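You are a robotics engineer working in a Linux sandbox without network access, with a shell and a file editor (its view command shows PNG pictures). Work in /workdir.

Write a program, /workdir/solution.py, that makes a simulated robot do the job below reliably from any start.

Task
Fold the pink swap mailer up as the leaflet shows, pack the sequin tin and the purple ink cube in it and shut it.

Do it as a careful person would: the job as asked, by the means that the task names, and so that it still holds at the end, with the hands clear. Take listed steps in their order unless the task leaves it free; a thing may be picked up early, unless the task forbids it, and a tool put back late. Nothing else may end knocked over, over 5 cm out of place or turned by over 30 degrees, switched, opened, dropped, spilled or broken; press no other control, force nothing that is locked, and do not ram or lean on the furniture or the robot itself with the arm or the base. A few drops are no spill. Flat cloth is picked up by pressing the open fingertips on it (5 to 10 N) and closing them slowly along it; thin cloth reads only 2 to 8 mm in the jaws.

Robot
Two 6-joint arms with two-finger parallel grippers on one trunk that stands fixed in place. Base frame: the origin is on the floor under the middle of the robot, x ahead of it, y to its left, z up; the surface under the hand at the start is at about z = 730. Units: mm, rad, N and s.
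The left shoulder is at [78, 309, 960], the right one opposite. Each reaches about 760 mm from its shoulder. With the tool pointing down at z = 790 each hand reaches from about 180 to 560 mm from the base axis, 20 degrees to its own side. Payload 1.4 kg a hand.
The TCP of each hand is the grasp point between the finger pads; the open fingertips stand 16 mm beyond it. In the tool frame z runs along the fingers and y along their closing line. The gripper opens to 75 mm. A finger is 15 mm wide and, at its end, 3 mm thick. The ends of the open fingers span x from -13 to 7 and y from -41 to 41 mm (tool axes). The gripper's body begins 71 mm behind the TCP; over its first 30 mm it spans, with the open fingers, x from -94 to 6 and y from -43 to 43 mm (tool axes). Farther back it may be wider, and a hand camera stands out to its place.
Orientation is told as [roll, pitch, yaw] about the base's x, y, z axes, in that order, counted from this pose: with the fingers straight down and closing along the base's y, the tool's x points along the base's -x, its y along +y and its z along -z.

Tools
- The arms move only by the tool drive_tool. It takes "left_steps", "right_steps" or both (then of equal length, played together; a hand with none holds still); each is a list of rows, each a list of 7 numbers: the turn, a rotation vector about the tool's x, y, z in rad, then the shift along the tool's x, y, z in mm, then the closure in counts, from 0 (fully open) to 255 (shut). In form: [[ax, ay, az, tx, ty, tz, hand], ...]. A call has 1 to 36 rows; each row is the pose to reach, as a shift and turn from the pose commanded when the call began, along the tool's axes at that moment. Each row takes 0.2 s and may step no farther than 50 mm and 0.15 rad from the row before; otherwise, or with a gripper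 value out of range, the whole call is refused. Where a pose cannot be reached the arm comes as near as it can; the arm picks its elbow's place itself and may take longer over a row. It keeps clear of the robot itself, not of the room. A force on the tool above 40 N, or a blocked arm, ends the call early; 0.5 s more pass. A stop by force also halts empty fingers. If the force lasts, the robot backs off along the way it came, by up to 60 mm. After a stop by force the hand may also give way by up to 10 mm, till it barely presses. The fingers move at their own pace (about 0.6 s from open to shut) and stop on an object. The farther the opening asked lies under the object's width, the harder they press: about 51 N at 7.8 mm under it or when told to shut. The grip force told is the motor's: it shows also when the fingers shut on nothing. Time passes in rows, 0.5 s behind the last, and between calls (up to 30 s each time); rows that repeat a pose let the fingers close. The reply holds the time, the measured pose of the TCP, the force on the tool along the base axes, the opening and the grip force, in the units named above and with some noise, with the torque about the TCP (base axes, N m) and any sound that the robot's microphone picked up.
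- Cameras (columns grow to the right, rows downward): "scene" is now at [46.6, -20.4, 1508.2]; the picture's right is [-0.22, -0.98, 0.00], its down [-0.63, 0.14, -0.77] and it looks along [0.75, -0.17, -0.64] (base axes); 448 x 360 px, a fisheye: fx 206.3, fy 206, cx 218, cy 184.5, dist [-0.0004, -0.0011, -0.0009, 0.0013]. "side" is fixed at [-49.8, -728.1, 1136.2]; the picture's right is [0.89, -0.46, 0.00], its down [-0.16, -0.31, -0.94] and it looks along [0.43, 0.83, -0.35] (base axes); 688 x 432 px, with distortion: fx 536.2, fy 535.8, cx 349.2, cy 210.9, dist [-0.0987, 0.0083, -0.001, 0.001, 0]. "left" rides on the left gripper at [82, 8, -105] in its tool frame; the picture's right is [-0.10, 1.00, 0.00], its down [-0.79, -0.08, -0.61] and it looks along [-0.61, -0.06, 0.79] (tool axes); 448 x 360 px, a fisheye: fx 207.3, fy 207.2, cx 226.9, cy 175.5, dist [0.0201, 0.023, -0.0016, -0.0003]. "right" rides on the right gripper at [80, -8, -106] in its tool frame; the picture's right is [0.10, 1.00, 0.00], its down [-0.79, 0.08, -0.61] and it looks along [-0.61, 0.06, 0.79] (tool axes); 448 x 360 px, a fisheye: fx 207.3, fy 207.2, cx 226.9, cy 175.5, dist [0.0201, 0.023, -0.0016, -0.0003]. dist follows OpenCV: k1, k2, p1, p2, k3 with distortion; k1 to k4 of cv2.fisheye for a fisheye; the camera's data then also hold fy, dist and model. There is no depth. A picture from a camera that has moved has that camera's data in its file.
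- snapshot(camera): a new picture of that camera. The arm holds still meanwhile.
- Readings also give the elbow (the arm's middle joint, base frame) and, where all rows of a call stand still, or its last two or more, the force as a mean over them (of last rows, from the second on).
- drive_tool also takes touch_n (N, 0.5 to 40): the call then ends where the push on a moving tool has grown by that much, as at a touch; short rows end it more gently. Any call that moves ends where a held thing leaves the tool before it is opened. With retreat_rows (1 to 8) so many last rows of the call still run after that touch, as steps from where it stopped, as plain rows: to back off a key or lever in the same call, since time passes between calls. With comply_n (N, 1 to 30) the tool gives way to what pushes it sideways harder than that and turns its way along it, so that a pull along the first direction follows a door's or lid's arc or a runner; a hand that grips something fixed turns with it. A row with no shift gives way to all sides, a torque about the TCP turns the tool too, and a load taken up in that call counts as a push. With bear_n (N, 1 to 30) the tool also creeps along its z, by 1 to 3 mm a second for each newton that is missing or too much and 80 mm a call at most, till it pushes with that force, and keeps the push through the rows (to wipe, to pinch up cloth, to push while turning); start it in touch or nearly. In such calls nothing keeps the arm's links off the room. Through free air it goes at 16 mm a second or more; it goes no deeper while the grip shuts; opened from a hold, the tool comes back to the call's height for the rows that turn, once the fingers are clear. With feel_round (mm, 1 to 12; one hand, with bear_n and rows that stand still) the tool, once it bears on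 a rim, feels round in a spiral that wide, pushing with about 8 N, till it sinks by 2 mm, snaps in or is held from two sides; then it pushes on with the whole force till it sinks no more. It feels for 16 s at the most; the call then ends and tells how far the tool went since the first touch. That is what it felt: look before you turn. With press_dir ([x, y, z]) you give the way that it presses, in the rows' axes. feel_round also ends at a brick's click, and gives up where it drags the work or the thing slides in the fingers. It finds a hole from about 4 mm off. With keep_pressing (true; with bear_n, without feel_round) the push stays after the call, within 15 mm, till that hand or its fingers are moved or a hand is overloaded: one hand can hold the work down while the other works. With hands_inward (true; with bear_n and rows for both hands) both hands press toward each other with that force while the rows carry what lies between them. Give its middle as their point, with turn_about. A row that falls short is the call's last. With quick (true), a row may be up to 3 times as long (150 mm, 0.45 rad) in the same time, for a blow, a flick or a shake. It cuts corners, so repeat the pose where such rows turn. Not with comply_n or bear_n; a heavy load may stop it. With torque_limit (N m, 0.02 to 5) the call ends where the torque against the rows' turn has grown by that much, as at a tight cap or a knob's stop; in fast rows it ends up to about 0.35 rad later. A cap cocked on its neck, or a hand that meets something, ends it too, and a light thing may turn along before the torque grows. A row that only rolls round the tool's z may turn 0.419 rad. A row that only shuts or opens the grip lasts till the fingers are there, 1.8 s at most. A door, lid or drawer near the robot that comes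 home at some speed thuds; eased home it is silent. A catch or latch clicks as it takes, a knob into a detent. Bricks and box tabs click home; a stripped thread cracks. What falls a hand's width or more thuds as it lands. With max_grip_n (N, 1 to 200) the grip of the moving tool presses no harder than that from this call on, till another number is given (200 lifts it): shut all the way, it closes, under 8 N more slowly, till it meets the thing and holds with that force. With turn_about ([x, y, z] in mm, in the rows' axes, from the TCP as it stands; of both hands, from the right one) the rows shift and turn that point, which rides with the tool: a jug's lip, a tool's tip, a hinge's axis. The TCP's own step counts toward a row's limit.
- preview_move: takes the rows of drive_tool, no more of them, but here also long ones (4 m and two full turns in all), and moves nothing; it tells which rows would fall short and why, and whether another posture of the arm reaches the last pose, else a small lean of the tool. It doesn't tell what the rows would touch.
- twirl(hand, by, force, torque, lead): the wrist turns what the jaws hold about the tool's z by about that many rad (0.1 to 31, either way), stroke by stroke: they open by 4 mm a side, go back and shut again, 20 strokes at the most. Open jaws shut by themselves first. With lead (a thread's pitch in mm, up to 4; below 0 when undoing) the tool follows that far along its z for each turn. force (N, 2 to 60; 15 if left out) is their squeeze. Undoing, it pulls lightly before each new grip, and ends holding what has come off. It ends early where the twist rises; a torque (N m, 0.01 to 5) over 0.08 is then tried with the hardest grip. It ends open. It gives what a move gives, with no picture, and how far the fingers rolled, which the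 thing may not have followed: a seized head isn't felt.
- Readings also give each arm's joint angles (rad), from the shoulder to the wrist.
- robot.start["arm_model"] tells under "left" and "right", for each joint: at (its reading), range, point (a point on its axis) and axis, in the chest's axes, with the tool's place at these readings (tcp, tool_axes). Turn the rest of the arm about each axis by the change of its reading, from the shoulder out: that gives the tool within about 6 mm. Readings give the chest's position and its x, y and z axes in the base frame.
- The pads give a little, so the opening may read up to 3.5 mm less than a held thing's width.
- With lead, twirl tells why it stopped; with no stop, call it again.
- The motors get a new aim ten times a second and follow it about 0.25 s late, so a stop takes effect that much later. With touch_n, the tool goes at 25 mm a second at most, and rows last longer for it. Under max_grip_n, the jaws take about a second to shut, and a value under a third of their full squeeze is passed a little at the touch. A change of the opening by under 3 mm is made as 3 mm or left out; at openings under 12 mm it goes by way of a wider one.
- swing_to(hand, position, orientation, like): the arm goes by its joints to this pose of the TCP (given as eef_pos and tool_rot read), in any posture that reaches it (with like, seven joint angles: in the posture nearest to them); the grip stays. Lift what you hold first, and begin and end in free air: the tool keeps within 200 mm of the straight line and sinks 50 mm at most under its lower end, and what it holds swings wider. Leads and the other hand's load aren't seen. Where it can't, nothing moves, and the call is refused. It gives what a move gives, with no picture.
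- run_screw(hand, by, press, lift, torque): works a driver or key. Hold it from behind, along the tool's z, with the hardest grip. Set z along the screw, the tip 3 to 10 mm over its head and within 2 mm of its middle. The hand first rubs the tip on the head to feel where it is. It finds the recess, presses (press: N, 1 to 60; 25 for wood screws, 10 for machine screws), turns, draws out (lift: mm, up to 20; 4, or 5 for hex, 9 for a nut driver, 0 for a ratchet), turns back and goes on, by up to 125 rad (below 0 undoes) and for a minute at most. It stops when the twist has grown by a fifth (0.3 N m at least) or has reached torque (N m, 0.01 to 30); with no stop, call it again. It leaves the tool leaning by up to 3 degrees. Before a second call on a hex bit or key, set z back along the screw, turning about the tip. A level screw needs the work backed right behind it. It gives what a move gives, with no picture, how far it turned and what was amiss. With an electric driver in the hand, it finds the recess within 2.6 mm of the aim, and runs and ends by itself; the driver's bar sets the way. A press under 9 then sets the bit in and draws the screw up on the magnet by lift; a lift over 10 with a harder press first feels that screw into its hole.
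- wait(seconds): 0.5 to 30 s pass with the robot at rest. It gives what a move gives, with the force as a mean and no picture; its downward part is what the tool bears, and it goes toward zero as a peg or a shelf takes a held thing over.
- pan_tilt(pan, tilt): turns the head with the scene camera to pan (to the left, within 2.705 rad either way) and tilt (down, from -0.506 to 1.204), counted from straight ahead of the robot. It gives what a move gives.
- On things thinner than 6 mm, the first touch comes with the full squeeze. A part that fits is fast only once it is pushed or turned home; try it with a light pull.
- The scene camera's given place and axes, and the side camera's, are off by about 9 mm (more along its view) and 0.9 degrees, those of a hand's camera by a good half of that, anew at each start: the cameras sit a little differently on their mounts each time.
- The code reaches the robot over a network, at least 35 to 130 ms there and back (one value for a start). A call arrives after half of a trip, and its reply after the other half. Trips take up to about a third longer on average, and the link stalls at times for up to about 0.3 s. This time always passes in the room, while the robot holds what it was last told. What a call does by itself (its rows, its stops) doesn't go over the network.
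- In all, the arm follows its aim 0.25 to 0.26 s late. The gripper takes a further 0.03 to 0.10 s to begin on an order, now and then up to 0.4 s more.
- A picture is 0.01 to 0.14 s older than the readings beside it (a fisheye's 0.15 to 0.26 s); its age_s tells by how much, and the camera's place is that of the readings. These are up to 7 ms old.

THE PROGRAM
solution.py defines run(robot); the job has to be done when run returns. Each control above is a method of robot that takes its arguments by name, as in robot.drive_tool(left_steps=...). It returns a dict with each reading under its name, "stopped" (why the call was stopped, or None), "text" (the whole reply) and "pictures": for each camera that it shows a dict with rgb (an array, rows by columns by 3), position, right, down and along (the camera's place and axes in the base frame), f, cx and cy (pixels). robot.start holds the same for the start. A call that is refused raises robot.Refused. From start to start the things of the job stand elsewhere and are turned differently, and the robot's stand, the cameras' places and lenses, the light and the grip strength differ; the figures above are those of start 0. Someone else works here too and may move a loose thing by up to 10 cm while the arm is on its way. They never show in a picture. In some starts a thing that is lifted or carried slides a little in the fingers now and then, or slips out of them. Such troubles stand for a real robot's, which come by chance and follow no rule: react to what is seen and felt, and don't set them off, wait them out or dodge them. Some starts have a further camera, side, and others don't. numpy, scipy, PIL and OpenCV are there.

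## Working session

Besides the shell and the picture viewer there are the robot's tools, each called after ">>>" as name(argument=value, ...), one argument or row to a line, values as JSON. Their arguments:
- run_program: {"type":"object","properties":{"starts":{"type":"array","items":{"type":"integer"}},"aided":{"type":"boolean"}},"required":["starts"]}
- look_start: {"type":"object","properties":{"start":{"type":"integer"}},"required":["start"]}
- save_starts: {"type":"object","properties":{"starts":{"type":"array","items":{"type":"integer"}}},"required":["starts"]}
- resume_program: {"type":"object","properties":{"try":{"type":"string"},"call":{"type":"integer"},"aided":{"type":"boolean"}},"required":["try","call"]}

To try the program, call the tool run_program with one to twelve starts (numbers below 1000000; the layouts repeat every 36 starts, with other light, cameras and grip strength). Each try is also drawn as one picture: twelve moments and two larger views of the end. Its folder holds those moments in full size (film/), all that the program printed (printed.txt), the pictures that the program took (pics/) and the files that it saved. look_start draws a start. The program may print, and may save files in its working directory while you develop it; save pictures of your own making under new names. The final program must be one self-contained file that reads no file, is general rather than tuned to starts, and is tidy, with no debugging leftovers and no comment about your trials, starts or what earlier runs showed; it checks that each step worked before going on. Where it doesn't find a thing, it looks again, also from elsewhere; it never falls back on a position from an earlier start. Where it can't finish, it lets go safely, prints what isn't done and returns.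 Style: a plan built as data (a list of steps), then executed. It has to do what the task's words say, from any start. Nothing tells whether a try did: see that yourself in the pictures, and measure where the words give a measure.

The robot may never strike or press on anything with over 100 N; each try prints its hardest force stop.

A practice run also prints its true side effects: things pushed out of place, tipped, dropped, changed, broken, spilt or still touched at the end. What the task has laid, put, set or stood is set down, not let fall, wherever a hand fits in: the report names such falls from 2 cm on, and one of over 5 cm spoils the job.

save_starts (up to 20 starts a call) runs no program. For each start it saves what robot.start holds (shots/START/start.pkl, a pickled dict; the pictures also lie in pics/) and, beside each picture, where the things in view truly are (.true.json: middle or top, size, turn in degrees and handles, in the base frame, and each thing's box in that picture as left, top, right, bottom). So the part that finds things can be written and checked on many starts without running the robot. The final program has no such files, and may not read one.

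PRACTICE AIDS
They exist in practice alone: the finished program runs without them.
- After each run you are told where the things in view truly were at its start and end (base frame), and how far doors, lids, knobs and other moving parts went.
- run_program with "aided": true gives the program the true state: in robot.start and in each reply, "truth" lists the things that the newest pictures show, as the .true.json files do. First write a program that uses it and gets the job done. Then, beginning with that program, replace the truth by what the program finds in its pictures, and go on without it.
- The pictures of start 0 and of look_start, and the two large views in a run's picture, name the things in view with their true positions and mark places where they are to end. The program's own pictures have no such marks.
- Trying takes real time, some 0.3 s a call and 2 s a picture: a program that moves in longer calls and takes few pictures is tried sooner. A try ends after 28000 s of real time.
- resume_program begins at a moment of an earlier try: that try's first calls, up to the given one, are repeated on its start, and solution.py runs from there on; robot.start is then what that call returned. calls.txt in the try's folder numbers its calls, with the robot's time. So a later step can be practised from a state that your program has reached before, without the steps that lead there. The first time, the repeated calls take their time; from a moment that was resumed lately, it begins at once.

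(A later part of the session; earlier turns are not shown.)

```bash
cd /workdir && cat src/60_motion.py src/70_job.py src/80_setup.py src/99_plan.py dev/harness.py dev/viz.py dev/build.sh solution.py
```

```text
# ---------------------------------------------------------------- moving

# A pose of the fingers, the point on them that works, the force that it is to give, and the opening.
Way = namedtuple("Way", "T tip force gap", defaults=(TIP, np.zeros(3), None))
# The same for one row of a call, by joint angles.
Row = namedtuple("Row", "q tip force gap")


def leaning(toward, lean, roll=0):
    """Tool axes with the fingers leaning from straight down toward a compass direction."""
    return turn(Z, toward) @ turn(Y, -lean) @ turn(Z, roll) @ np.diag([-1., 1, -1])


def jaws(closing, pointing):
    """Tool axes from the line along which the jaws close and the way that the fingers point."""
    z = unit(np.asarray(pointing, float))
    y = unit(closing - z * (z @ closing))
    return np.column_stack([np.cross(y, z), y, z])


def outward(hand, point):
    """The compass direction from the shoulder to the point."""
    return np.degrees(np.arctan2(point[1] - SHOULDER[hand][1], point[0] - SHOULDER[hand][0]))


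class Stance:
    """Makes ways in a frame. They are written for the frame's right half; sign -1 mirrors them."""

    def __init__(self, frame, sign=1):
        self.frame, self.sign = frame, sign

    def __call__(self, point, axes, tip=TIP, force=(0, 0, 0), gap=None):
        mirror, flip = np.array([self.sign, 1, 1]), np.array([1, self.sign, 1])
        axes, tip = mirror[:, None] * axes * flip, flip * tip
        return Way(self.frame @ pose(mirror * point - axes @ tip, axes), tip, self.frame[:3, :3] @ (mirror * force), gap)


over_table = Stance(on_table(0, 0))


def shifted(way, by):
    return way._replace(T=pose(by) @ way.T)


def drawn_back(way, by):
    return shifted(way, -by * way.T[:3, 2])


class Arms:
    """Moves the true fingertips: it allows for the arms' errors, and bends their soft joints for a wanted force."""

    def __init__(self, robot, belief):
        self.robot, self.belief, self.reply = robot, belief, robot.start
        self.rows = {hand: Row(None, TIP, None, self.opening(hand)) for hand in HANDS}
        self.sent, self.clicks = {}, 0
        for hand in HANDS:
            self.start_afresh(hand)

    def start_afresh(self, hand):
        self.sent[hand] = self.reading(hand)
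        self.rows[hand] = self.rows[hand]._replace(q=self.joints(hand), force=np.zeros(3))

    def reading(self, hand):
        axes = Rotation.from_euler("xyz", self.reply[hand + "_tool_rot"]).as_matrix() @ leaning(0, 0)
        return pose(self.reply[hand + "_eef_pos"], axes)

    def opening(self, hand):
        return self.reply[hand + "_finger_gap"]

    def joints(self, hand):
        return joints_for(hand, self.reading(hand))[0]

    def frames(self, hand, q=None):
        return arm_frames(hand, self.joints(hand) if q is None else q, self.belief.error(hand))

    def aim(self, hand, **changes):
        """The way that the hand was last sent to."""
        q, *rest = self.rows[hand]
        return Way(self.frames(hand, q)[-1], *rest)._replace(**changes)

    def lag(self, hand):
        """From where the working point is to where it was sent."""
        way = self.aim(hand)
        return apply(way.T, way.tip) - apply(self.frames(hand)[-1], way.tip)

    def solve(self, hand, T):
        q, room = joints_for(hand, T)
        for _ in range(4):
            q, room = joints_for(hand, T @ inv(self.frames(hand, q)[-1]) @ arm_frames(hand, q)[-1])
        return q, room

    def reaches(self, hand, ways, spare=.05):
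        for way in ways:
            q, room = self.solve(hand, way.T)
            if room < spare or gap_to_pedestal(arm_balls(arm_frames(hand, q))) < 25:
                return False
        return True

    def command(self, hand, row):
        frames = arm_frames(hand, row.q)
        q = row.q + levers(frames, apply(frames[-1], row.tip)) @ row.force / STIFFNESS
        return arm_frames(hand, np.clip(q, LIMITS[:, 0] + .01, LIMITS[:, 1] - .01))

    def drive(self, rows, hold=0, **options):
        rows = {hand: line + line[-1:] * hold for hand, line in rows.items()}
        frames = {hand: [self.command(hand, row) for row in rows.get(hand, [self.rows[hand]])] for hand in HANDS}
        left, right = np.broadcast_arrays(*([arm_balls(F) for F in frames[hand]] for hand in HANDS))
        room = [min(gap_between(a, b), gap_to_pedestal(a), gap_to_pedestal(b)) for a, b in zip(left, right)]
        if min(room) < min(5, room[0] - 1):
            raise Trouble("an arm would come too near the robot itself")
        for first in range(0, len(left), 36):
            steps = {}
            for hand, line in rows.items():
                part = list(zip(frames[hand], line))[first:first + 36]
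                moves = [(inv(self.sent[hand]) @ F[-1], row.gap) for F, row in part]
                steps[hand + "_steps"] = [[*rotvec(D[:3, :3]), *D[:3, 3], int(round(np.clip(255 - 3.4 * gap, 0, 255)))]
                                          for D, gap in moves]
            self.reply = self.robot.drive_tool(**steps, **options)
            self.clicks += "click" in str(self.reply.get("heard"))
            last = min(first + 36, len(left)) - 1
            for hand, line in rows.items():
                self.sent[hand], self.rows[hand] = frames[hand][last][-1], line[last]
            halted = [hand for hand in HANDS
                      if self.reply["stopped"] or any(key.startswith(hand + " hand out of reach") for key in self.reply)]
            for hand in halted:
                self.start_afresh(hand)
            if halted:
                raise Trouble(self.reply["stopped"] or f"the {halted[0]} hand fell short")

    def move(self, paths, speed=120, hold=0, **options):
        """Takes hands along straight lines through their ways, in step with each other."""
        last, rows = {hand: self.aim(hand) for hand in paths}, {hand: [] for hand in paths}
        for k in range(max(map(len, paths.values()))):
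            goal = {hand: ways[min(k, len(ways) - 1)] for hand, ways in paths.items()}
            count = 1 + int(max(max(5 * norm(b.T[:3, 3] - a.T[:3, 3]) / speed, norm(b.force - a.force) / 2.5,
                                    norm(rotvec(a.T[:3, :3].T @ b.T[:3, :3])) / .12)
                                for a, b in zip(last.values(), goal.values())))
            for hand, b in goal.items():
                a = last[hand]
                last[hand] = b = b._replace(gap=a.gap if b.gap is None else b.gap)
                for t in np.arange(1, count + 1) / count:
                    q, room = self.solve(hand, blend(a.T, b.T, t))
                    if room < -.03:
                        raise Trouble(f"the {hand} hand cannot reach there")
                    rows[hand].append(Row(q, b.tip, a.force + t * (b.force - a.force), a.gap + t * (b.gap - a.gap)))
        self.drive(rows, hold, **options)

    def swing(self, hand, postures, gap):
        """Takes a free hand through postures by its joints."""
        rows, last = [], self.rows[hand].q
        for q in postures:
            samples = [arm_frames(hand, p)[-1] for p in np.linspace(last, q, 9)]
            steps = [inv(A) @ B for A, B in zip(samples, samples[1:])]
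            count = 1 + int(8 * max(max(norm(D[:3, 3]) / 36, norm(rotvec(D[:3, :3])) / .135) for D in steps))
            rows += [Row(p, TIP, np.zeros(3), gap) for p in np.linspace(last, q, count + 1)[1:]]
            last = q
        self.drive({hand: rows}, hold=1)

    def grip(self, hand, gap, **options):
        self.drive({hand: [self.rows[hand]._replace(gap=gap)]}, hold=3, **options)
        return self.opening(hand)

    def settle(self, hand, most=2):
        """Against springy card: changes the push, by a few N at most, till the working point is where it was sent."""
        for _ in range(2):
            row, lag = self.rows[hand], self.lag(hand)
            if norm(lag) < 2:
                break
            frames = arm_frames(hand, row.q)
            J = levers(frames, apply(frames[-1], row.tip))
            more = .85 * np.linalg.solve(J.T @ (J / STIFFNESS[:, None]), lag)
            self.drive({hand: [row._replace(force=row.force + more * min(1, most / norm(more)))]}, hold=1)


# ---------------------------------------------------------------- looking and getting about

CAMERAS = ("left", "right", "scene")


def other(hand):
    return HANDS[hand == "left"]


def rest(hand):
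    return over_table((300, -400 * SIDE[hand], 190), leaning(0, 5), gap=75)


class Job:
    """What the steps share: the arms, the estimate, and a map of the table."""

    def __init__(self, robot):
        self.robot, self.belief = robot, Belief()
        self.arms = Arms(robot, self.belief)
        self.found = False
        self.bare = np.zeros(GROUND.shape[:2], bool)  # where the table's top was seen
        self.headroom = np.full(GROUND.shape[:2], 1e3)  # distance to the nearest tall thing
        self.things = {}
        self.holder = None  # the hand that holds the mailer

    def view(self, camera):
        data = self.robot.snapshot(camera=camera)["pictures"][camera]
        view = View(camera, data, self.arms.joints(camera) if camera in HANDS else None)
        if camera in HANDS and camera not in self.belief.mount:
            self.belief.mount[camera] = inv(self.arms.reading(camera)) @ view.told
        self.belief.aim(view)
        for hand in HANDS:
            view.hide_arm(self.arms.frames(hand), self.arms.opening(hand), hand == camera)
        return view

    def look(self, cameras=CAMERAS, shift=6, unsure=None):
        """Takes pictures and finds the mailer in them, first near its believed place and then anywhere."""
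        belief, unsure = self.belief, unsure or {}
        belief.allow(shift, self.holder is not None)
        views = [self.view(camera) for camera in cameras]
        before = belief.x.copy(), belief.P.copy()
        share, P = belief.update(views, unsure) if self.found else (0, None)
        if share < .75:
            views += [] if "scene" in cameras else [self.view("scene")]
            near = belief.likeness(views) if self.found else -np.inf, share, belief.x, P
            belief.x = before[0].copy()
            belief.search(next(view for view in views if view.name == "scene"))
            loose = {crease: (belief[crease] - 45, belief[crease] + 45) for crease in CREASES if crease not in belief.settled}
            share, P = belief.update(views, {**loose, **unsure})
            if belief.likeness(views) < near[0]:
                _, share, belief.x, P = near
        if share < .6:
            belief.x, belief.P = before
            raise Trouble("the mailer is not seen well enough")
        belief.P, self.found = P, True
        for view in views:
            belief.aim(view)
        return views

    def clearance(self, hand, q, gap, panels):
        """How far the hand and arm stay from everything known."""
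        frames = self.arms.frames(hand, q)
        balls = arm_balls(frames)
        points = np.vstack([balls[BEHIND_PALM], apply(frames[-1], np.vstack(gripper_parts(round(gap))))])
        radii = np.pad(RADII[BEHIND_PALM], (0, len(points) - len(RADII[BEHIND_PALM])))
        height = points[:, 2] - TABLE
        apart = [height + 8, self.headroom[cell(points)] + .2 * height]
        apart += [np.maximum(norm(points[:, :2] - place[:2]) - 26, height - 14) for place in self.things.values()]
        if self.found:
            apart += list(CARD.distances(panels, points))
        read, beside = arm_balls(arm_frames(hand, q)), arm_balls(self.arms.command(other(hand), self.arms.rows[other(hand)]))
        return min((apart - radii).min(), gap_to_pedestal(read), gap_between(read, beside),
                   gap_between(balls, arm_balls(self.arms.frames(other(hand)))))

    def travel(self, hand, way):
        """Takes a free hand to the way, round whatever is between."""
        arms, panels = self.arms, self.belief.panels()
        here = arms.aim(hand)
        gap = here.gap if way.gap is None else way.gap

        def stops(way):
            away = unit((way.T[:3, 3] - panels[0, :3, 3]) * (1, 1, 0))
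            detours = [0 * Z, -55 * way.T[:3, 2], 50 * Z, 120 * Z, 80 * away + 25 * Z, 120 * away + 110 * Z,
                       -130 * SIDE[hand] * Y + 40 * Z, -110 * way.T[:3, 2]]
            solved = [arms.solve(hand, w.T) for w in [shifted(way, by) for by in detours] + [rest(hand)]]
            return [tuple(q) if room > 0 else None for q, room in solved]

        @lru_cache(None)
        def room(a, b):
            count = 2 + int(abs(np.subtract(a, b)) @ (500, 450, 350, 250, 200, 100) / 30)
            return min(self.clearance(hand, q, max(gap, here.gap), panels) for q in np.linspace(a, b, count))

        def length(route):
            return norm(np.diff(route, axis=0) * (500, 450, 350, 250, 200, 100)).sum()

        starts, ends = [tuple(arms.rows[hand].q)] + stops(here)[1:], stops(way)
        if ends[0] is None:
            raise Trouble(f"the {hand} hand cannot reach there")
        routes = sorted(((starts[0], a, b, ends[0]) for a in starts for b in ends if a and b), key=length)
        for wanted in (20, 10, 3):
            need = {q: min(wanted, room(q, q) - 1.5) for q in (starts[0], ends[0])}
            for route in routes:
                if all(room(a, b) >= min(need.get(a, wanted), need.get(b, wanted)) for a, b in zip(route, route[1:])):
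                    return arms.swing(hand, [b for a, b in zip(route, route[1:]) if a != b] or route[-1:], gap)
        raise Trouble(f"there is no free way for the {hand} hand")


# ---------------------------------------------------------------- steps: getting ready

def find_mailer(job):
    job.robot.pan_tilt(pan=0, tilt=1.12)
    for hand in sorted(HANDS, key=lambda hand: SIDE[hand] * job.arms.reading(hand)[1, 3]):
        job.travel(hand, rest(hand))
    job.look(["scene"])


def viewpoints(job, hand, boldness, random):
    """Poses of many kinds from which the hand's camera sees the flat blank."""
    middle, panels = apply(job.belief.box, (0, 40, 0)), job.belief.panels()
    for _ in range(400):
        place = (middle[:2] + (400, -60 * SIDE[hand])) / 2 + random.uniform(-1, 1, 2) * (100, 190)
        toward, lean, roll = random.uniform((-40, 0, -130), (70, 65, 50)) * boldness
        way = over_table((*place, random.uniform(70, 150)),
                         leaning(outward(hand, place) + SIDE[hand] * toward, lean, SIDE[hand] * roll), gap=75)
        q, room = job.arms.solve(hand, way.T)
        sight = unit(apply(inv(way.T @ job.belief.mount[hand]), middle))
        if room > .15 and sight[2] > .8 and sight[1] < .05 and job.clearance(hand, q, 75, panels) > 50:
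            yield way, q


def calibrate(job, hand, boldness):
    """Shows the blank to the hand's camera from the postures that the estimate is least sure of."""
    belief, random, mounts = job.belief, np.random.default_rng(len(boldness)), []

    def unsureness(choice):
        J = error_jacobian(job.arms.frames(hand, choice[1]), choice[1])[3:]
        return np.trace(J @ belief.P[ERRORS[hand], ERRORS[hand]] @ J.T)

    if hand not in belief.mount:
        job.view(hand)
    for bold in boldness:
        choices = list(itertools.islice(viewpoints(job, hand, bold, random), 12))
        if not choices:
            continue
        job.travel(hand, max(choices, key=unsureness)[0])
        view = job.look([hand], shift=.1)[0]
        mounts.append(camera_mount(view, inv(job.arms.reading(hand)) @ view.told, job.arms.opening(hand))[:3, 3])
        change = np.median(mounts, 0) - belief.mount[hand][:3, 3]
        belief.mount[hand][:3, 3] += change
        belief.error(hand)[6, 3:6] -= change
    job.travel(hand, rest(hand))


# ---------------------------------------------------------------- the plan

Step = namedtuple("Step", "name action arguments check tries", defaults=((), None, 3))

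PLAN = [
    Step("find the mailer", find_mailer),
    Step("calibrate the left arm", calibrate, ("left", (.2, .4, .6, .8, 1, 1, 1, 1))),
    Step("calibrate the right arm", calibrate, ("right", (.2, .4, .6, .8, 1, 1, 1, 1))),
]


def carry_out(job, step):
    """Tries a step till its check holds. Returns what is amiss, or None."""
    amiss = None
    for _ in range(step.tries):
        try:
            step.action(job, *step.arguments)
            if step.check is None or step.check(job, *step.arguments):
                return None
            amiss = "it did not come out as it should"
        except (Trouble, job.robot.Refused) as trouble:
            amiss = str(trouble)
        print(f"{step.name}: {amiss}")
    return amiss
"""dev wrapper: logs truth beside each look, keeps overlays and checkpoints"""
import sys,pickle,time,traceback,os
from viz import *
import main
SH={'front wall':'front','back wall':'back','lid':'lid','tuck flap':'tuck'}
for s in HANDS: SH.update({s+' '+k:s+' '+v for k,v in {'front ear':'front ear','back ear':'back ear','lid wing':'wing','outer wall':'outer','wall top':'top','inner wall':'inner'}.items()})
ab=lambda k:''.join(w[0] for w in k.split()).upper()
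class Spy:
    def __init__(s,robot,n=0): s.r=robot; s.n=n; s.start=robot.start; s.Refused=robot.Refused; s.T={}; s.pics=0; s.t=0
    def __getattr__(s,k):
        def f(**a):
            r=getattr(s.r,k)(**a); s.n+=1; s.pics+=k=='snapshot'; s.t=r.get('t',s.t)
            if k=='snapshot': s.T.update({t['name']:t for t in r.get('truth',[])})
            if r.get('heard'): log('HEARD',r['heard'])
            if r.get('stopped'): log('STOP',r['stopped'])
            return r
        return f
LOG=None; spy=None
def log(*a): LOG.write(f'{spy.n} '+' '.join(map(str,a))+'\n'); LOG.flush()
def where(d=2):
    f=sys._getframe(d); return f'{f.f_code.co_name}:{f.f_lineno}'
look0=Job.look; move0=Arms.move; count=0
def look(job,*a,**k):
    global count
    spy.T={}; V=[]; view0=job.view; job.view=lambda c:(V.append(view0(c)),V[-1])[1]; err=None; b=job.belief; S=[]
    pre=pickle.dumps(b); up=b.update; b.update=lambda *a:(r:=up(*a),S.append(round(float(r[0]),2)))[0]
    try: r=look0(job,*a,**k)
    except Trouble as e: err=e
    del job.view,b.update
    m=spy.T.get('pink swap mailer'); tr={SH[n[17:]]:t['now'] for n,t in spy.T.items() if n[17:] in SH and 'now' in t}
    d=b.x[PLACE]-[*m['centre'][:2],m['yaw']] if m else np.zeros(3); d[2]=wrap(d[2])
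    ang=' '.join(f"{ab(c)}={b[c]:.0f}"+(f"/{tr[c]:.0f}" if c in tr else '')+('!' if c in tr and abs(tr[c]-b[c])>6 else '') for c in CREASES if c not in b.settled or abs(tr.get(c,b[c])-b[c])>6)
    log('look',where(),''.join(v.name[0] for v in V),S,b.x[PLACE].round(),'d',d,f"tilt{m['tilt']}" if m and m['tilt'] else '',ang,'FAIL' if err else '')
    os.makedirs('ov',exist_ok=True); save(f'ov/{spy.n:04d}.jpg',np.hstack([overlay(b,v,f'{spy.n} {where()}') for v in V]))
    pickle.dump((pre,[(v.name,v.q,v.data,np.packbits(v.known>0)) for v in V],a,k,job.holder,m,tr),open(f'ov/{spy.n:04d}.pkl','wb'))
    if err: raise err
    return r
def move(arms,paths,*a,**k):
    w=where()
    try: move0(arms,paths,*a,**k)
    except Trouble as e: log('move',w,'TROUBLE',e); raise
    R=arms.belief.box[:3,:3].T
    log('move',w,*[f"{h[0]} lag {R@arms.lag(h)} F {R@arms.reply[h+'_force']} g {arms.opening(h)}" for h in paths])
init0=View.__init__
def init(v,name,data,q=None): init0(v,name,data,q); v.data=data
def run(robot,resume=None,until=None,extra=None,first=None):
    global LOG,spy
    View.__init__=init; Job.look=look; Arms.move=move; LOG=open('log.txt','w'); spy=Spy(robot); job=Job(spy); k0=0; t0=time.time()
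    main.print=lambda *a:(log('PRINT',*a),print(spy.n,*a))
    if resume:
        job,k0,spy.n=pickle.load(open(f'/workdir/runs/{resume[0]}/ck_{resume[1]}.pkl','rb')); job.robot=job.arms.robot=spy
        for k,v in vars(Job(spy)).items(): vars(job).setdefault(k,v)
    for k,step in enumerate(PLAN):
        if k<(k0 if first is None else first): continue
        log('STEP',k,step.name)
        bad=main.carry_out(job,step)
        if bad: print('FAILED',k,step.name); break
        job.robot=job.arms.robot=None; pickle.dump((job,k+1,spy.n),open(f'ck_{spy.n}.pkl','wb')); job.robot=job.arms.robot=spy
        if k==until: break
    if extra: extra(job)
    log('END',f'sim {spy.t:.0f} real {time.time()-t0:.0f} cpu {time.process_time():.0f} pics {spy.pics}')
import os; os.environ['OPENBLAS_NUM_THREADS']='1'
from main import *
from util import save,grid,loadpic,truth
np.set_printoptions(precision=1,suppress=True,linewidth=200)
def overlay(b,v,lab='',k=1):
    b.aim(v); F=b.panels(); e=v.edges(F,b.x[ANGLES],v.silhouette(F)); im=np.uint8(255*(v.rgb/255.)**.75)
    im[...,2]=np.where(v.known>0,im[...,2],np.maximum(im[...,2],110))
    A=np.array([[-k,0,447*k],[0,-k,359*k]],float)
    if v.name=='scene': c=v.project(F[0,:3,3]+[0,0,30]); A=np.array([[2.6,0,224-2.6*c[0]],[0,2.6,180-2.6*c[1]]])*k
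    im=cv2.warpAffine(im,A,(int(448*k),int(360*k)),flags=cv2.INTER_CUBIC)
    if len(e.pixel):
      off,pl=v.seek(e,3)
      for p,o,s in zip(e.pixel@A[:,:2].T+A[:,2],off,pl): cv2.circle(im,tuple(np.int32(p*16).tolist()),14,(0,255,0) if s>.25 and abs(o)<1.5 else (0,0,255),-1,cv2.LINE_AA,4)
    cv2.putText(im,lab,(4,16),0,.5,(255,255,0),2); return im
#!/bin/sh
cd /workdir && cat src/[0-9]*.py > dev/main.py && python3 -m pyflakes dev/main.py 2>/dev/null; python3 -c "import ast;ast.parse(open('/workdir/dev/main.py').read())"
import sys; sys.path.insert(0,'/workdir/dev')
import harness,pickle
from main import *
def extra(job):
    V=[job.view(c) for c in CAMERAS]; T=dict(job.robot.T)
    for h,n in (('left','purple ink cube'),('right','sequin tin')):
        p=np.array(harness.truth(int(__import__('os').getcwd().split('start')[-1])%36)[n]['centre'][:2]); a=outward(h,p)
        for lean in (15,35):
            try: job.travel(h,over_table((*p,60),leaning(a,lean),gap=75)); V.append(job.view(h))
            except Trouble as e: print(e)
    pickle.dump((job.belief,V,job.robot.T),open('views.pkl','wb'))
def run(robot): harness.run(robot,extra=extra)
```

```bash
cd /workdir && cat runs/059_start27/log.txt; ls runs/059_start27/ov | head -50 | tr '\n' ' '; cat dev/util.py
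```

```text
0 STEP 0 find the mailer
4 look find_mailer:867 s [1.0] [502.   6. 135.] d [-15.9  11.9  -0.9]   
4 STEP 1 calibrate the left arm
7 look calibrate:899 l [1.0] [508.  -0. 135.] d [-10.1   5.8  -1.1]   
9 look calibrate:899 l [1.0] [508.  -1. 135.] d [-10.5   5.1  -1. ]   
11 look calibrate:899 l [1.0] [509.  -1. 135.] d [-9.4  5.1 -1.1]   
13 look calibrate:899 l [1.0] [508.  -1. 135.] d [-9.6  5.3 -1.1]   
15 look calibrate:899 l [0.96] [508.  -2. 135.] d [-9.7  4.4 -1. ]   
17 look calibrate:899 l [0.98] [508.  -1. 135.] d [-10.4   5.3  -0.9]   
19 look calibrate:899 l [0.95] [507.  -1. 135.] d [-10.8   5.4  -0.8]   
21 look calibrate:899 l [1.0] [507.  -1. 135.] d [-11.1   5.2  -0.8]   
22 STEP 2 calibrate the right arm
25 look calibrate:899 r [1.0] [508.  -2. 135.] d [-9.6  4.4 -0.7]   
27 look calibrate:899 r [0.99] [505.  -3. 135.] d [-13.    3.1  -1.1]   
29 look calibrate:899 r [1.0] [506.  -2. 135.] d [-11.6   3.5  -0.8]   
31 look calibrate:899 r [0.95] [507.  -3. 135.] d [-11.1   3.3  -0.7]   
33 look calibrate:899 r [0.93] [506.  -3. 135.] d [-12.2   3.2  -0.9]   
35 look calibrate:899 r [1.0] [507.  -3. 135.] d [-11.3   2.9  -0.8]   
37 look calibrate:899 r [1.0] [507.  -3. 135.] d [-10.8   3.2  -0.7]   
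39 look calibrate:899 r [0.96] [507.  -3. 135.] d [-10.9   3.4  -0.8]   
51 END sim 80 real 56 cpu 5 pics 26
0004.jpg 0004.pkl 0007.jpg 0007.pkl 0009.jpg 0009.pkl 0011.jpg 0011.pkl 0013.jpg 0013.pkl 0015.jpg 0015.pkl 0017.jpg 0017.pkl 0019.jpg 0019.pkl 0021.jpg 0021.pkl 0025.jpg 0025.pkl 0027.jpg 0027.pkl 0029.jpg 0029.pkl 0031.jpg 0031.pkl 0033.jpg 0033.pkl 0035.jpg 0035.pkl 0037.jpg 0037.pkl 0039.jpg 0039.pkl import numpy as np, cv2, json, glob, pickle
from scipy.spatial.transform import Rotation as Rot
np.set_printoptions(precision=2,suppress=True,linewidth=200)
def loadpic(path):
    c=json.load(open(path.replace('.png','.json')))
    c={k:(np.array(v) if isinstance(v,list) else v) for k,v in c.items()}
    c['rgb']=cv2.imread(path)[:,:,::-1].copy()
    return c
def camT(c):
    T=np.eye(4); M=np.array([c['right'],c['down'],c['along']]).T
    u,_,v=np.linalg.svd(M); T[:3,:3]=u@v; T[:3,3]=c['position']; return T
def projc(c,P):
    P=np.asarray(P,float); x,y,z=P[...,0],P[...,1],P[...,2]; k=c['dist']
    if c['model']=='fisheye':
        r=np.hypot(x,y)+1e-9; t=np.arctan2(r,z); t2=t*t
        d=t*(1+t2*(k[0]+t2*(k[1]+t2*(k[2]+t2*k[3]))))/r
        u,v=x*d,y*d
    else:
        a,b=x/z,y/z; r2=a*a+b*b; d=1+r2*(k[0]+r2*(k[1]+r2*k[4]))
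        u=a*d+2*k[2]*a*b+k[3]*(r2+2*a*a); v=b*d+k[2]*(r2+2*b*b)+2*k[3]*a*b
    return np.stack([c['f']*u+c['cx'],c['fy']*v+c['cy']],-1)
def proj(c,P,T=None):
    T=camT(c) if T is None else T
    return projc(c,(np.asarray(P,float)-T[:3,3])@T[:3,:3])
def rayc(c,uv):
    uv=np.asarray(uv,float).reshape(-1,2); K=np.array([[c['f'],0,c['cx']],[0,c['fy'],c['cy']],[0,0,1]])
    if c['model']=='fisheye':
        a=(uv-[c['cx'],c['cy']])/[c['f'],c['fy']]; d=np.linalg.norm(a,axis=1)+1e-12; t=d.copy(); k=c['dist']
        for _ in range(20): t2=t*t; t=d/(1+t2*(k[0]+t2*(k[1]+t2*(k[2]+t2*k[3]))))
        return np.c_[a/d[:,None]*np.sin(t)[:,None],np.cos(t)]
    a=cv2.undistortPoints(uv[:,None],K,c['dist'])[:,0]; a=np.c_[a,np.ones(len(a))]
    return a/np.linalg.norm(a,axis=1)[:,None]
def onplane(c,uv,z,T=None):
    T=camT(c) if T is None else T
    d=rayc(c,uv)@T[:3,:3].T
    return T[:3,3]+d*((z-T[2,3])/d[:,2])[:,None]
def truth(s):
    T={}
    for f in glob.glob(f'/workdir/shots/{s}/pics/*.true.json'):
        for t in json.load(open(f))['things']: T[t['name']]=t
    return T
def boxT(m):
    T=np.eye(4); T[:3,:3]=Rot.from_euler('z',m['yaw'],degrees=True).as_matrix(); T[:3,3]=m['centre']; T[2,3]=730; return T
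def rect(c,B,xr,yr,s,z=0,T=None):
    X,Y=np.meshgrid(np.arange(xr[0],xr[1],1/s),np.arange(yr[1],yr[0],-1/s))
    P=np.stack([X,Y,0*X+z],-1)@B[:3,:3].T+B[:3,3]
    uv=proj(c,P,T).astype(np.float32)
    return cv2.remap(c['rgb'],uv[...,0],uv[...,1],cv2.INTER_CUBIC)
def save(n,im): cv2.imwrite(n,np.ascontiguousarray(im[:,:,::-1]) if im.ndim==3 else im)
def grid(ims,n):
    ims=list(ims)
    h=max(i.shape[0] for i in ims); w=max(i.shape[1] for i in ims)
    ims=[np.pad(i,((0,h-i.shape[0]),(0,w-i.shape[1]),(0,0))) for i in ims]
    while len(ims)%n: ims.append(0*ims[0])
    return np.vstack([np.hstack(ims[i:i+n]) for i in range(0,len(ims),n)])
```

```bash
cd /workdir && cat dev/exp.py dev/prim.py
```

```text
"""quick rig for physics experiments on start 8 / 2 (aided, stored calibration)"""
import pickle,os,time,sys
from util import *
from kin import *
from cal3 import gen
from fing import fitfing
from tmpl import delta
H=('left','right')
def lerp(A,B,t): return pose(A[:3,3]+(B[:3,3]-A[:3,3])*t,Rot.from_rotvec(rotvec(B[:3,:3]@A[:3,:3].T)*t).as_matrix()@A[:3,:3])
def at(p,R,tp=(1.25,0,16)): return pose(np.array(p,float)-R@np.array(tp),R)
def short(n): return ''.join(w[0] for w in n[17:].split()).upper()
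KP=np.array([80,80,80,10,10,10.])*1000
class W(np.ndarray):
    f=np.zeros(3); tp=np.array([1.25,0,16])
class Rig:
    def __init__(s,robot,st,resume=None):
        s.robot=robot; s0=pickle.load(open(f'/workdir/shots/{st}/start.pkl','rb')); cal=pickle.load(open('/workdir/dev/cal.pkl','rb'))
        s.K={h:chain(s0,h) for h in H}; s.x={h:cal[st,h][0] for h in H}; s.M={};s.D={}
        for h in H:
            M=cal[st,h][1]; s.M[h]=delta(M,fitfing(s0['pictures'][h],M,74.9)[0]); s.D[h]=M@inv(s.M[h])
        s.cmd={h:pose(s0[h+'_eef_pos'],rpy(s0[h+'_tool_rot'])) for h in H}; s.g={h:0 for h in H}; s.q={h:s.K[h].at for h in H}
        s.f={h:np.zeros(3) for h in H}; s.qc=dict(s.q); s.r=s0; s.n=0; s.B=boxT(truth(st)['pink swap mailer']); s.shots=[]; s.tp={}; s.ang={}
        if resume:
            s.cmd,s.g,s.q,s.r,s.n,s.B,*f=pickle.load(open(f'/workdir/runs/{resume[0]}/ck_{resume[1]}.pkl','rb'))
            if f: s.f=f[0]
    def ck(s,name=None):
        pickle.dump((s.cmd,s.g,s.q,s.r,s.n,s.B,s.f),open(f'ck_{name or s.n}.pkl','wb'))
        if name: print('CK',name,s.n)
    def wait(s,t): s.robot.wait(seconds=t); s.n+=1
    def true(s,h,q): return gen(s.K[h],q,s.x[h],np.zeros(6))[0]@s.D[h]
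    def now(s,h): return s.true(h,np.array(s.r[h+'_joint angles'])[JOINTS])
    def aim(s,h): return s.true(h,s.q[h])
    def ik(s,h,T,q):
        for _ in range(5):
            q,e=s.K[h].ik(T@inv(s.true(h,q))@s.K[h].fk(q),q)
        if e>.5: raise RuntimeError(f'no ik {h} {T[:3,3]} {q} {e}')
        return q
    def move(s,v=120,w=.6,hold=0,gl=None,gr=None,left=None,right=None,log=False,df=2.5,**kw):
        WP={h:([s.aim(h)]+([p] if isinstance(p,np.ndarray) else list(p))) for h,p in zip(H,(left,right)) if p is not None}
        for h,g in zip(H,(gl,gr)):
            if g is not None:
                s.g[h]=g
                if h not in WP: WP[h]=[s.aim(h)]*max([2]+[len(x) for x in WP.values()])
        GG={h:[] for h in WP}; rows={h:[] for h in WP}; QQ={h:[] for h in WP}
        for i in range(len(next(iter(WP.values())))-1):
            n=max(int(max(np.linalg.norm(P[i][:3,3]-P[i+1][:3,3])/v,np.linalg.norm(rotvec(P[i][:3,:3].T@P[i+1][:3,:3]))/w)/.2)+1 for P in WP.values())
            n=max([n]+[int(np.linalg.norm(getattr(P[i+1],'f',np.zeros(3))-s.f[h])/df)+1 for h,P in WP.items() if P[0] is not P[1]])
            for h,P in WP.items():
                for k in range(1,n+1):
                    s.q[h]=s.ik(h,lerp(P[i],P[i+1],k/n),s.q[h])
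                    f1=getattr(P[i+1],'f',np.zeros(3)) if not (len(P)>1 and P[0] is P[1]) else s.f[h]
                    s.f[h]=s.f[h]+(f1-s.f[h])/(n-k+1)
                    F,PP,A=s.K[h].frames(s.q[h]); s.tp[h]=getattr(P[i+1],'tp',[1.25,0,16]); c=F[:3,3]+F[:3,:3]@s.tp[h]
                    s.qc[h]=s.q[h]+np.cross(A,c-PP)@s.f[h]/KP
                    rows[h].append(s.K[h].fk(s.qc[h])); QQ[h].append(s.qc[h])
                    if getattr(P[i+1],'gap',None) is not None: s.g[h]+=(255*(1-P[i+1].gap/75)-s.g[h])/(n-k+1)
                    GG[h].append(int(round(s.g[h])))
        G=[]
        for k in range(len(rows[h])):
            a,b=[balls(s.K[h],QQ[h][k] if h in WP else s.q[h]) for h in H]; G.append([gap_arms(a,b),gap_slab(a),gap_slab(b),gap_table(a)+15,gap_table(b)+15])
        if np.min(G)<12: print('NEAR line',sys._getframe(1).f_lineno,np.min(G,0).round(),file=sys.stderr)
        for h in WP: rows[h]+=rows[h][-1:]*hold; GG[h]+=GG[h][-1:]*hold
        for i in range(0,len(rows[h]),36):
            a={}
            for h in WP:
                a[h+'_steps']=[[*rotvec((D:=inv(s.cmd[h])@T)[:3,:3]),*D[:3,3],g] for T,g in zip(rows[h][i:i+36],GG[h][i:])]; s.cmd[h]=rows[h][i:i+36][-1]
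            s.r=s.robot.drive_tool(**a,**kw); s.n+=1
            ex={k:v for k,v in s.r.items() if 'sound' in k or 'heard' in k}
            if ex: print('SOUND',ex)
            for k,t in s.r.items():
                if 'out of reach' in k:
                    raise SystemError('SHORT '+k[:5]+t[:120])
            if s.r['stopped']:
                print('STOP',s.r['stopped'])
                for h in H: s.cmd[h]=pose(s.r[h+'_eef_pos'],rpy(s.r[h+'_tool_rot'])); s.q[h]=np.array(s.r[h+'_joint angles'])[JOINTS]; s.f[h]=np.zeros(3)
                break
        s.ck()
        if log:
            for h in WP: s.rep(h)
    def servo(s,h,n=2,cap=2.5,gain=.9):
        for _ in range(n):
            K=s.K[h]; F,P,A=K.frames(s.q[h]); tp=np.r_[s.tp[h],1]; c=(F@tp)[:3]; J=np.cross(A,c-P)
            e=c-(pose(s.r[h+'_eef_pos'],rpy(s.r[h+'_tool_rot']))@tp)[:3]
            if np.linalg.norm(e)<2: break
            d=gain*np.linalg.solve(J.T@(J/KP[:,None]),e); d*=min(1,cap/np.linalg.norm(d))
            T=s.aim(h).view(W); T.f=s.f[h]+d; T.tp=s.tp[h]; s.move(**{h:T},hold=1)
    def rep(s,h):
        q=np.array(s.r[h+'_joint angles'])[JOINTS]; F,P,A=s.K[h].frames(q)
        open('/workdir/dev/stiff.txt','a').write(' '.join(map(str,np.r_[q-s.qc[h],np.cross(A,F[:3,3]-P)@s.r[h+'_force']/1000+A@s.r[h+'_wrist_torque']]))+'\n')
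        Bi=inv(s.B); tp=np.r_[s.tp[h],1]; A,N=Bi@s.aim(h),Bi@s.now(h)
        print(' ',h[0],'aim',(A@tp)[:3].round(1),'dev',((N-A)@tp)[:3].round(1),np.degrees(rotvec(N[:3,:3]@A[:3,:3].T)).round(1),'F',(Bi[:3,:3]@s.r[h+'_force']).round(1),'f',(Bi[:3,:3]@s.f[h]).round(1),'gap',s.r[h+'_finger_gap'])
    def snap(s,*cams,label=''):
        A={};m=None
        for c in cams:
            r=s.robot.snapshot(camera=c); s.n+=1; p=r['pictures'][c]
            for t in r.get('truth',[]):
                if 'now' in t and 'mailer' in t['name']: A[short(t['name'])]=int(t['now'])
                if t['name']=='pink swap mailer': m=t; s.B=boxT(t)
            im=p['rgb']
            if c in H: im=im[::-1,::-1][60:,24:424]
            else:
                u,v=proj(p,s.B[:3,3]+[0,0,40]); k=1.35 if c=='side' else 2.6
                im=cv2.warpAffine(im,np.array([[k,0,200-k*u],[0,k,150-k*v]]),(400,300),flags=cv2.INTER_CUBIC)
            im=np.ascontiguousarray((255*(im/255.)**.75).astype(np.uint8)); cv2.putText(im,f'{s.n} {label}',(4,16),0,.55,(255,255,0),2); s.shots.append(im)
        s.ang.update(A); s.ck()
        print(s.n,label,m and (m['centre'],m['yaw'],m['tilt']),' '.join(f'{k}={v}' for k,v in sorted(A.items()) if v))
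        save('/workdir/dev/sheet.jpg',grid(s.shots[-16:],4 if len(s.shots)>9 else 3))
    def b(s,p,az,tilt,roll=0,side=0,tp=(1.25,0,16),f=(0,0,0)):
        "pose in box frame"
        T=(s.B@at(p,orient(az,tilt,roll,side),tp)).view(W); T.f=s.B[:3,:3]@f; T.tp=np.array(tp); return T
    def o(s,p,y,z,tp=(1.25,0,16),f=(0,0,0),gap=None):
        "box frame, closing axis y and finger direction z"
        z=np.array(z,float); z/=np.linalg.norm(z); y=y-z*(z@y); y/=np.linalg.norm(y)
        T=(s.B@at(p,np.c_[np.cross(y,z),y,z],tp)).view(W); T.f=s.B[:3,:3]@f; T.tp=np.array(tp); T.gap=gap; return T
    def w(s,p,az,tilt,roll=0,side=0,tp=(1.25,0,16),f=(0,0,0)):
        "pose in base frame, z over the table"
        T=at(np.add(p,[0,0,730]),orient(az,tilt,roll,side),tp).view(W); T.f=np.array(f,float); T.tp=np.array(tp); return T
    def nat(s,h,p,tilt,f=(0,0,0),roll=0):
        return s.w(p,np.degrees(np.arctan2(p[1]-(300 if h=='left' else -300),p[0]-60)),tilt,roll,f=f)
    def drag(s,pl,pr,goal,N=5,mu=.5):
        B0=s.B; B1=boxT(dict(yaw=goal[2],centre=[*goal[:2],0])); c=np.r_[(np.add(pl,pr))/2,0]; C=pose(c,np.eye(3)); Wp={}
        for h,p in zip(H,(pl,pr)):
            P=np.array([(lerp(B0@C,B1@C,t)@inv(C)@[*p,2.5,1])[:3]-[0,0,730] for t in np.linspace(0,1,9)]); V=np.gradient(P,axis=0); V/=np.linalg.norm(V,axis=1)[:,None]
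            Wp[h]=[s.nat(h,P[0]+[0,0,25],20),s.nat(h,P[0],20),s.nat(h,P[0],20,(0,0,-N))]+[s.nat(h,p,20,v*mu*N-[0,0,N]) for p,v in zip(P,V)]+[s.nat(h,P[-1],20,(0,0,-N)),s.nat(h,P[-1],20),s.nat(h,P[-1]+[0,0,30],20)]
        s.move(**{h:Wp[h][:1] for h in H},gl=255,gr=255); s.move(**{h:Wp[h][1:] for h in H},v=60)
from exp import *
cs=lambda a:np.array((np.cos(np.radians(a)),np.sin(np.radians(a))))
def Hd(R,w,r,x=-60,al=35,gap=None,dz=0,f=(0,0,0)):
    c,s=cs(w); u=np.array([0,-c,s]); return R.o([x,-51-r*c,r*s+1+dz],np.array([0,s,c])*np.sign(al),-u*cs(al)[0]+[cs(al)[1],0,0],gap=gap,f=f)
def Ear(R,sx,sy,w,e,az,lean,r=36,h=17,off=3,k=1,roll=0):
    "sy=-1 front, +1 back"
    u=np.array([0,sy*cs(w)[0],cs(w)[1]]); n=np.array([0,-sy*cs(w)[1],cs(w)[0]]); x=np.array([sx,0,0]); c,s=cs(e)
    d=c*x+s*n; t=-s*x+c*n
    return R.b([78.5*sx,51*sy,1]+u*h+d*r-t*off,az if sx>0 else 180-az,lean,roll*sx,f=t*k*(20+.75*e)*.29/r)
def Side(R,sx,x,z,lam,gap,fin,tau=28,y=-12,f=(0,0)):
    "fin=+1 inner finger's tip at x,z; -1 outer"
    (cl,sl),(ct,st)=cs(lam),cs(tau)
    return R.o([sx*x,y,z],np.array([-cl,0,sl*sx]),[-sl*ct*sx,st,-cl*ct],tp=(5,fin*sx*gap/2,16),f=(sx*f[0],0,f[1]),gap=gap)
def ears(R,h,wb=77):
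    sx=1 if h=='right' else -1
    b=lambda p,az,lean,roll=0:R.b([p[0]*sx,*p[1:]],az if sx>0 else 180-az,lean,roll*sx)
    BE=lambda e,**k:Ear(R,sx,1,wb,e,np.interp(e,[45,90,120,150],[177,172,158,130]),np.interp(e,[90,150],[50,35]),roll=-105,**k)
    R.move(**{h:[b([170,30,60],172,48,-105),b([160,90,25],172,50,-105)],'g'+h[0]:255})
    R.move(**{h:[BE(-12,off=20,k=0)]+[BE(e) for e in (0,30,60,90,120,145)]},v=70,hold=10,log=True); R.snap(h)
    R.move(**{h:[BE(e,k=0,off=6) for e in (120,90,60)]+[b([150,0,40],180,45,-90),b([150,-85,30],130,35)]}); R.snap(h)
    R.move(**{h:[Ear(R,sx,-1,88,0,130,35,off=18,k=0)]+[Ear(R,sx,-1,88,e,130+e*.42,35) for e in (0,30,60,90,120,142)]},v=70,hold=10,log=True)
    R.move(**{h:[Ear(R,sx,-1,88,e,180,35,k=0,off=6) for e in (120,90,60)]+[b([150,-20,50],170,40)]}); R.snap(*H)
def side(R,h):
    sx=1 if h=='right' else -1; o=H[h=='left']
    L0=R.aim(o); L1=L0.copy(); L1[2,3]+=30; B=R.B
    S=lambda *a,**k:Side(R,sx,*a,**k)
    R.move(**{o:[L1,L1],h:[S(215,50,50,0,0,tau=10),S(215,10,50,0,0,tau=10)]})
    R.move(**{h:[S(200,5,50,0,0,tau=10),S(166,5,50,0,0,tau=10)]})
    R.move(**{o:[L0],h:[S(165,22,50,0,0,tau=15)]})
    R.move(**{h:[S(150,50,50,0,0,tau=20,f=(-.3,.3)),S(125,72,50,0,0,f=(-.5,.2)),S(100,82,50,20,1,f=(-.8,0)),S(75,80,50,30,1,f=(-.8,-.5))]},v=70); R.snap(h); B=R.B
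    S=lambda *a,**k:Side(R,sx,*a,y=0,**k)
    R.move(**{h:[S(62,72,30,30,1,f=(-1.5,-.7)),S(54,58,0,33,1,f=(-1.5,-1.5)),S(54,48,0,33,1,f=(-.5,-2.5))]},v=40,hold=10,log=True); R.snap(h); R.B=B
    R.move(**{h:[S(83,33,0,30,-1,f=(0,-2.5)),S(82,22,0,26,-1,f=(0,-1.5)),S(82,7,0,26,-1,f=(0,-1))]},v=30,hold=20,log=True); R.snap(h); R.B=B
    R.move(**{h:[S(82,7,0,15,-1),S(78.5,7,0,3,0)]},v=30,hold=3,log=True); R.snap(h); R.B=B
    R.move(**{h:[S(78.5,7,0,3,0)]*4+[S(78.5,5,0,3,0,f=(0,-14))]},hold=5,max_grip_n=6,log=True); R.snap(h); R.B=B
    R.move(**{h:[S(78.5,5,0,3,0)]})
def LidP(a,x,l,n=0,wb=87):
    return np.r_[x,np.array([51,.75])+48*cs(wb)+l*cs(a)+n*cs(a+90)]
def LidG(R,sx,a,l,gap,x=45,al=35,f=(0,0,0)):
    return R.o(LidP(a,sx*x,l),np.r_[0,cs(a+90)]*sx,np.r_[-sx*cs(al)[1],-cs(a)*cs(al)[0]],gap=gap,f=f)
def Wing(R,sx,a,e,off=4,k=1,d=31,l=70):
    c,s=cs(e); az=np.interp(e,[0,90,160],[165,140,120]); lean=np.interp(e,[0,90,160],[30,35,55])
    return R.b(LidP(a,sx*(72.3+d*c+off*s),l,d*s-off*c),az if sx>0 else 180-az,lean,f=np.r_[-sx*s,c*cs(a+90)]*k*(20+.75*e)*.59/d)
def wing(R,h,top=150):
    sx=1 if h=='right' else -1; o=H[h=='left']; B=R.B
    R.move(**{o:[LidG(R,-sx,90,175,40,x=100),LidG(R,-sx,90,160,40,x=80),LidG(R,-sx,90,85,40)],h:[R.b([sx*160,0,140],90+sx*60,30),R.b([sx*150,75,125],90+sx*75,30),Wing(R,sx,90,0,off=22,k=0)],'g'+h[0]:255})
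    R.move(**{o:[LidG(R,-sx,90,85,0)]},hold=3); R.snap(*H); R.B=B
    P=[Wing(R,sx,90,e) for e in (0,30,60,90,120,top)]
    R.move(**{h:P,o:[LidG(R,-sx,90,85,0,f=-.6*inv(B)[:3,:3]@p.f-[0,0,2]) for p in P]},v=60,hold=25,log=True); R.snap(h); R.B=B
    R.move(**{h:[Wing(R,sx,90,e,k=0,off=7) for e in (120,90,60)]+[R.b([sx*150,0,140],90+sx*60,30)],o:[LidG(R,-sx,90,85,0)]*4})
    R.move(**{o:[LidG(R,-sx,90,85,30),LidG(R,-sx,90,160,30,x=90)]}); R.snap(*H)
def Stop(R,x,y,z,f=0): return R.b([x,y,z],-4,50,100,f=(0,-f,0))
def Tuck(R,l,t,r=28,off=4,Ml=None,Mt=None,x=15):
    a=89+l; Ml=(20+.75*l)*.92-15*cs(l)[1] if Ml is None else Ml
    Fn=Mt/r; Ft=(Ml-Fn*(r+99.5*cs(t)[0]))/(99.5*max(cs(t)[1],.5))
    return R.b(LidP(a,x,99.5,wb=89)+np.r_[0,r*cs(a+t)-off*cs(a+t+90)],np.interp(a+t,[100,250],[160,112]),np.interp(a+t,[170,255],[25,52]),f=np.r_[0,Fn*cs(a+t+90)+Ft*cs(a+t)])
def St(R,l,t,r,gap,psi=None,x=25,al=35,M=0,wb=89):
    "straddle the tuck crease: front tip on the tuck; psi = backward lean of the fingers"
    a=wb+l; psi=a-90 if psi is None else psi
    p=LidP(a,x,99.5,wb=wb)+np.r_[0,r*cs(a+t)-cs(a+t+90)]
    return R.o(p,np.r_[0,cs(psi+180)],np.r_[-cs(al)[1],-cs(psi+90)*cs(al)[0]],tp=(6.5,gap/2,16),gap=gap,f=np.r_[0,-M/r*cs(a)])
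def Sr(R,l,gap,psi,d=30,x=25,al=35,F=0,wb=89):
    return R.o(LidP(wb+l,x,99.5-d,-1,wb=wb),np.r_[0,cs(psi+180)],np.r_[-cs(al)[1],-cs(psi+90)*cs(al)[0]],tp=(6.5,-gap/2,16),gap=gap,f=(0,0,-F))
def TG(R,l,t,gap,r=20,k=0,x=15,al=35,wb=89):
    a=wb+l; F=k*((20+.75*t)*.86+(20-.75*l)*.92*(l<-3)+15*cs(l)[1])/99.5
    return R.o(LidP(a,x,99.5,wb=wb)+np.r_[0,r*cs(a+t)],np.r_[0,cs(a+t+90)],np.r_[-cs(al)[1],-cs(a+t)*cs(al)[0]],gap=gap,f=np.r_[0,F*cs(a-90)])
```

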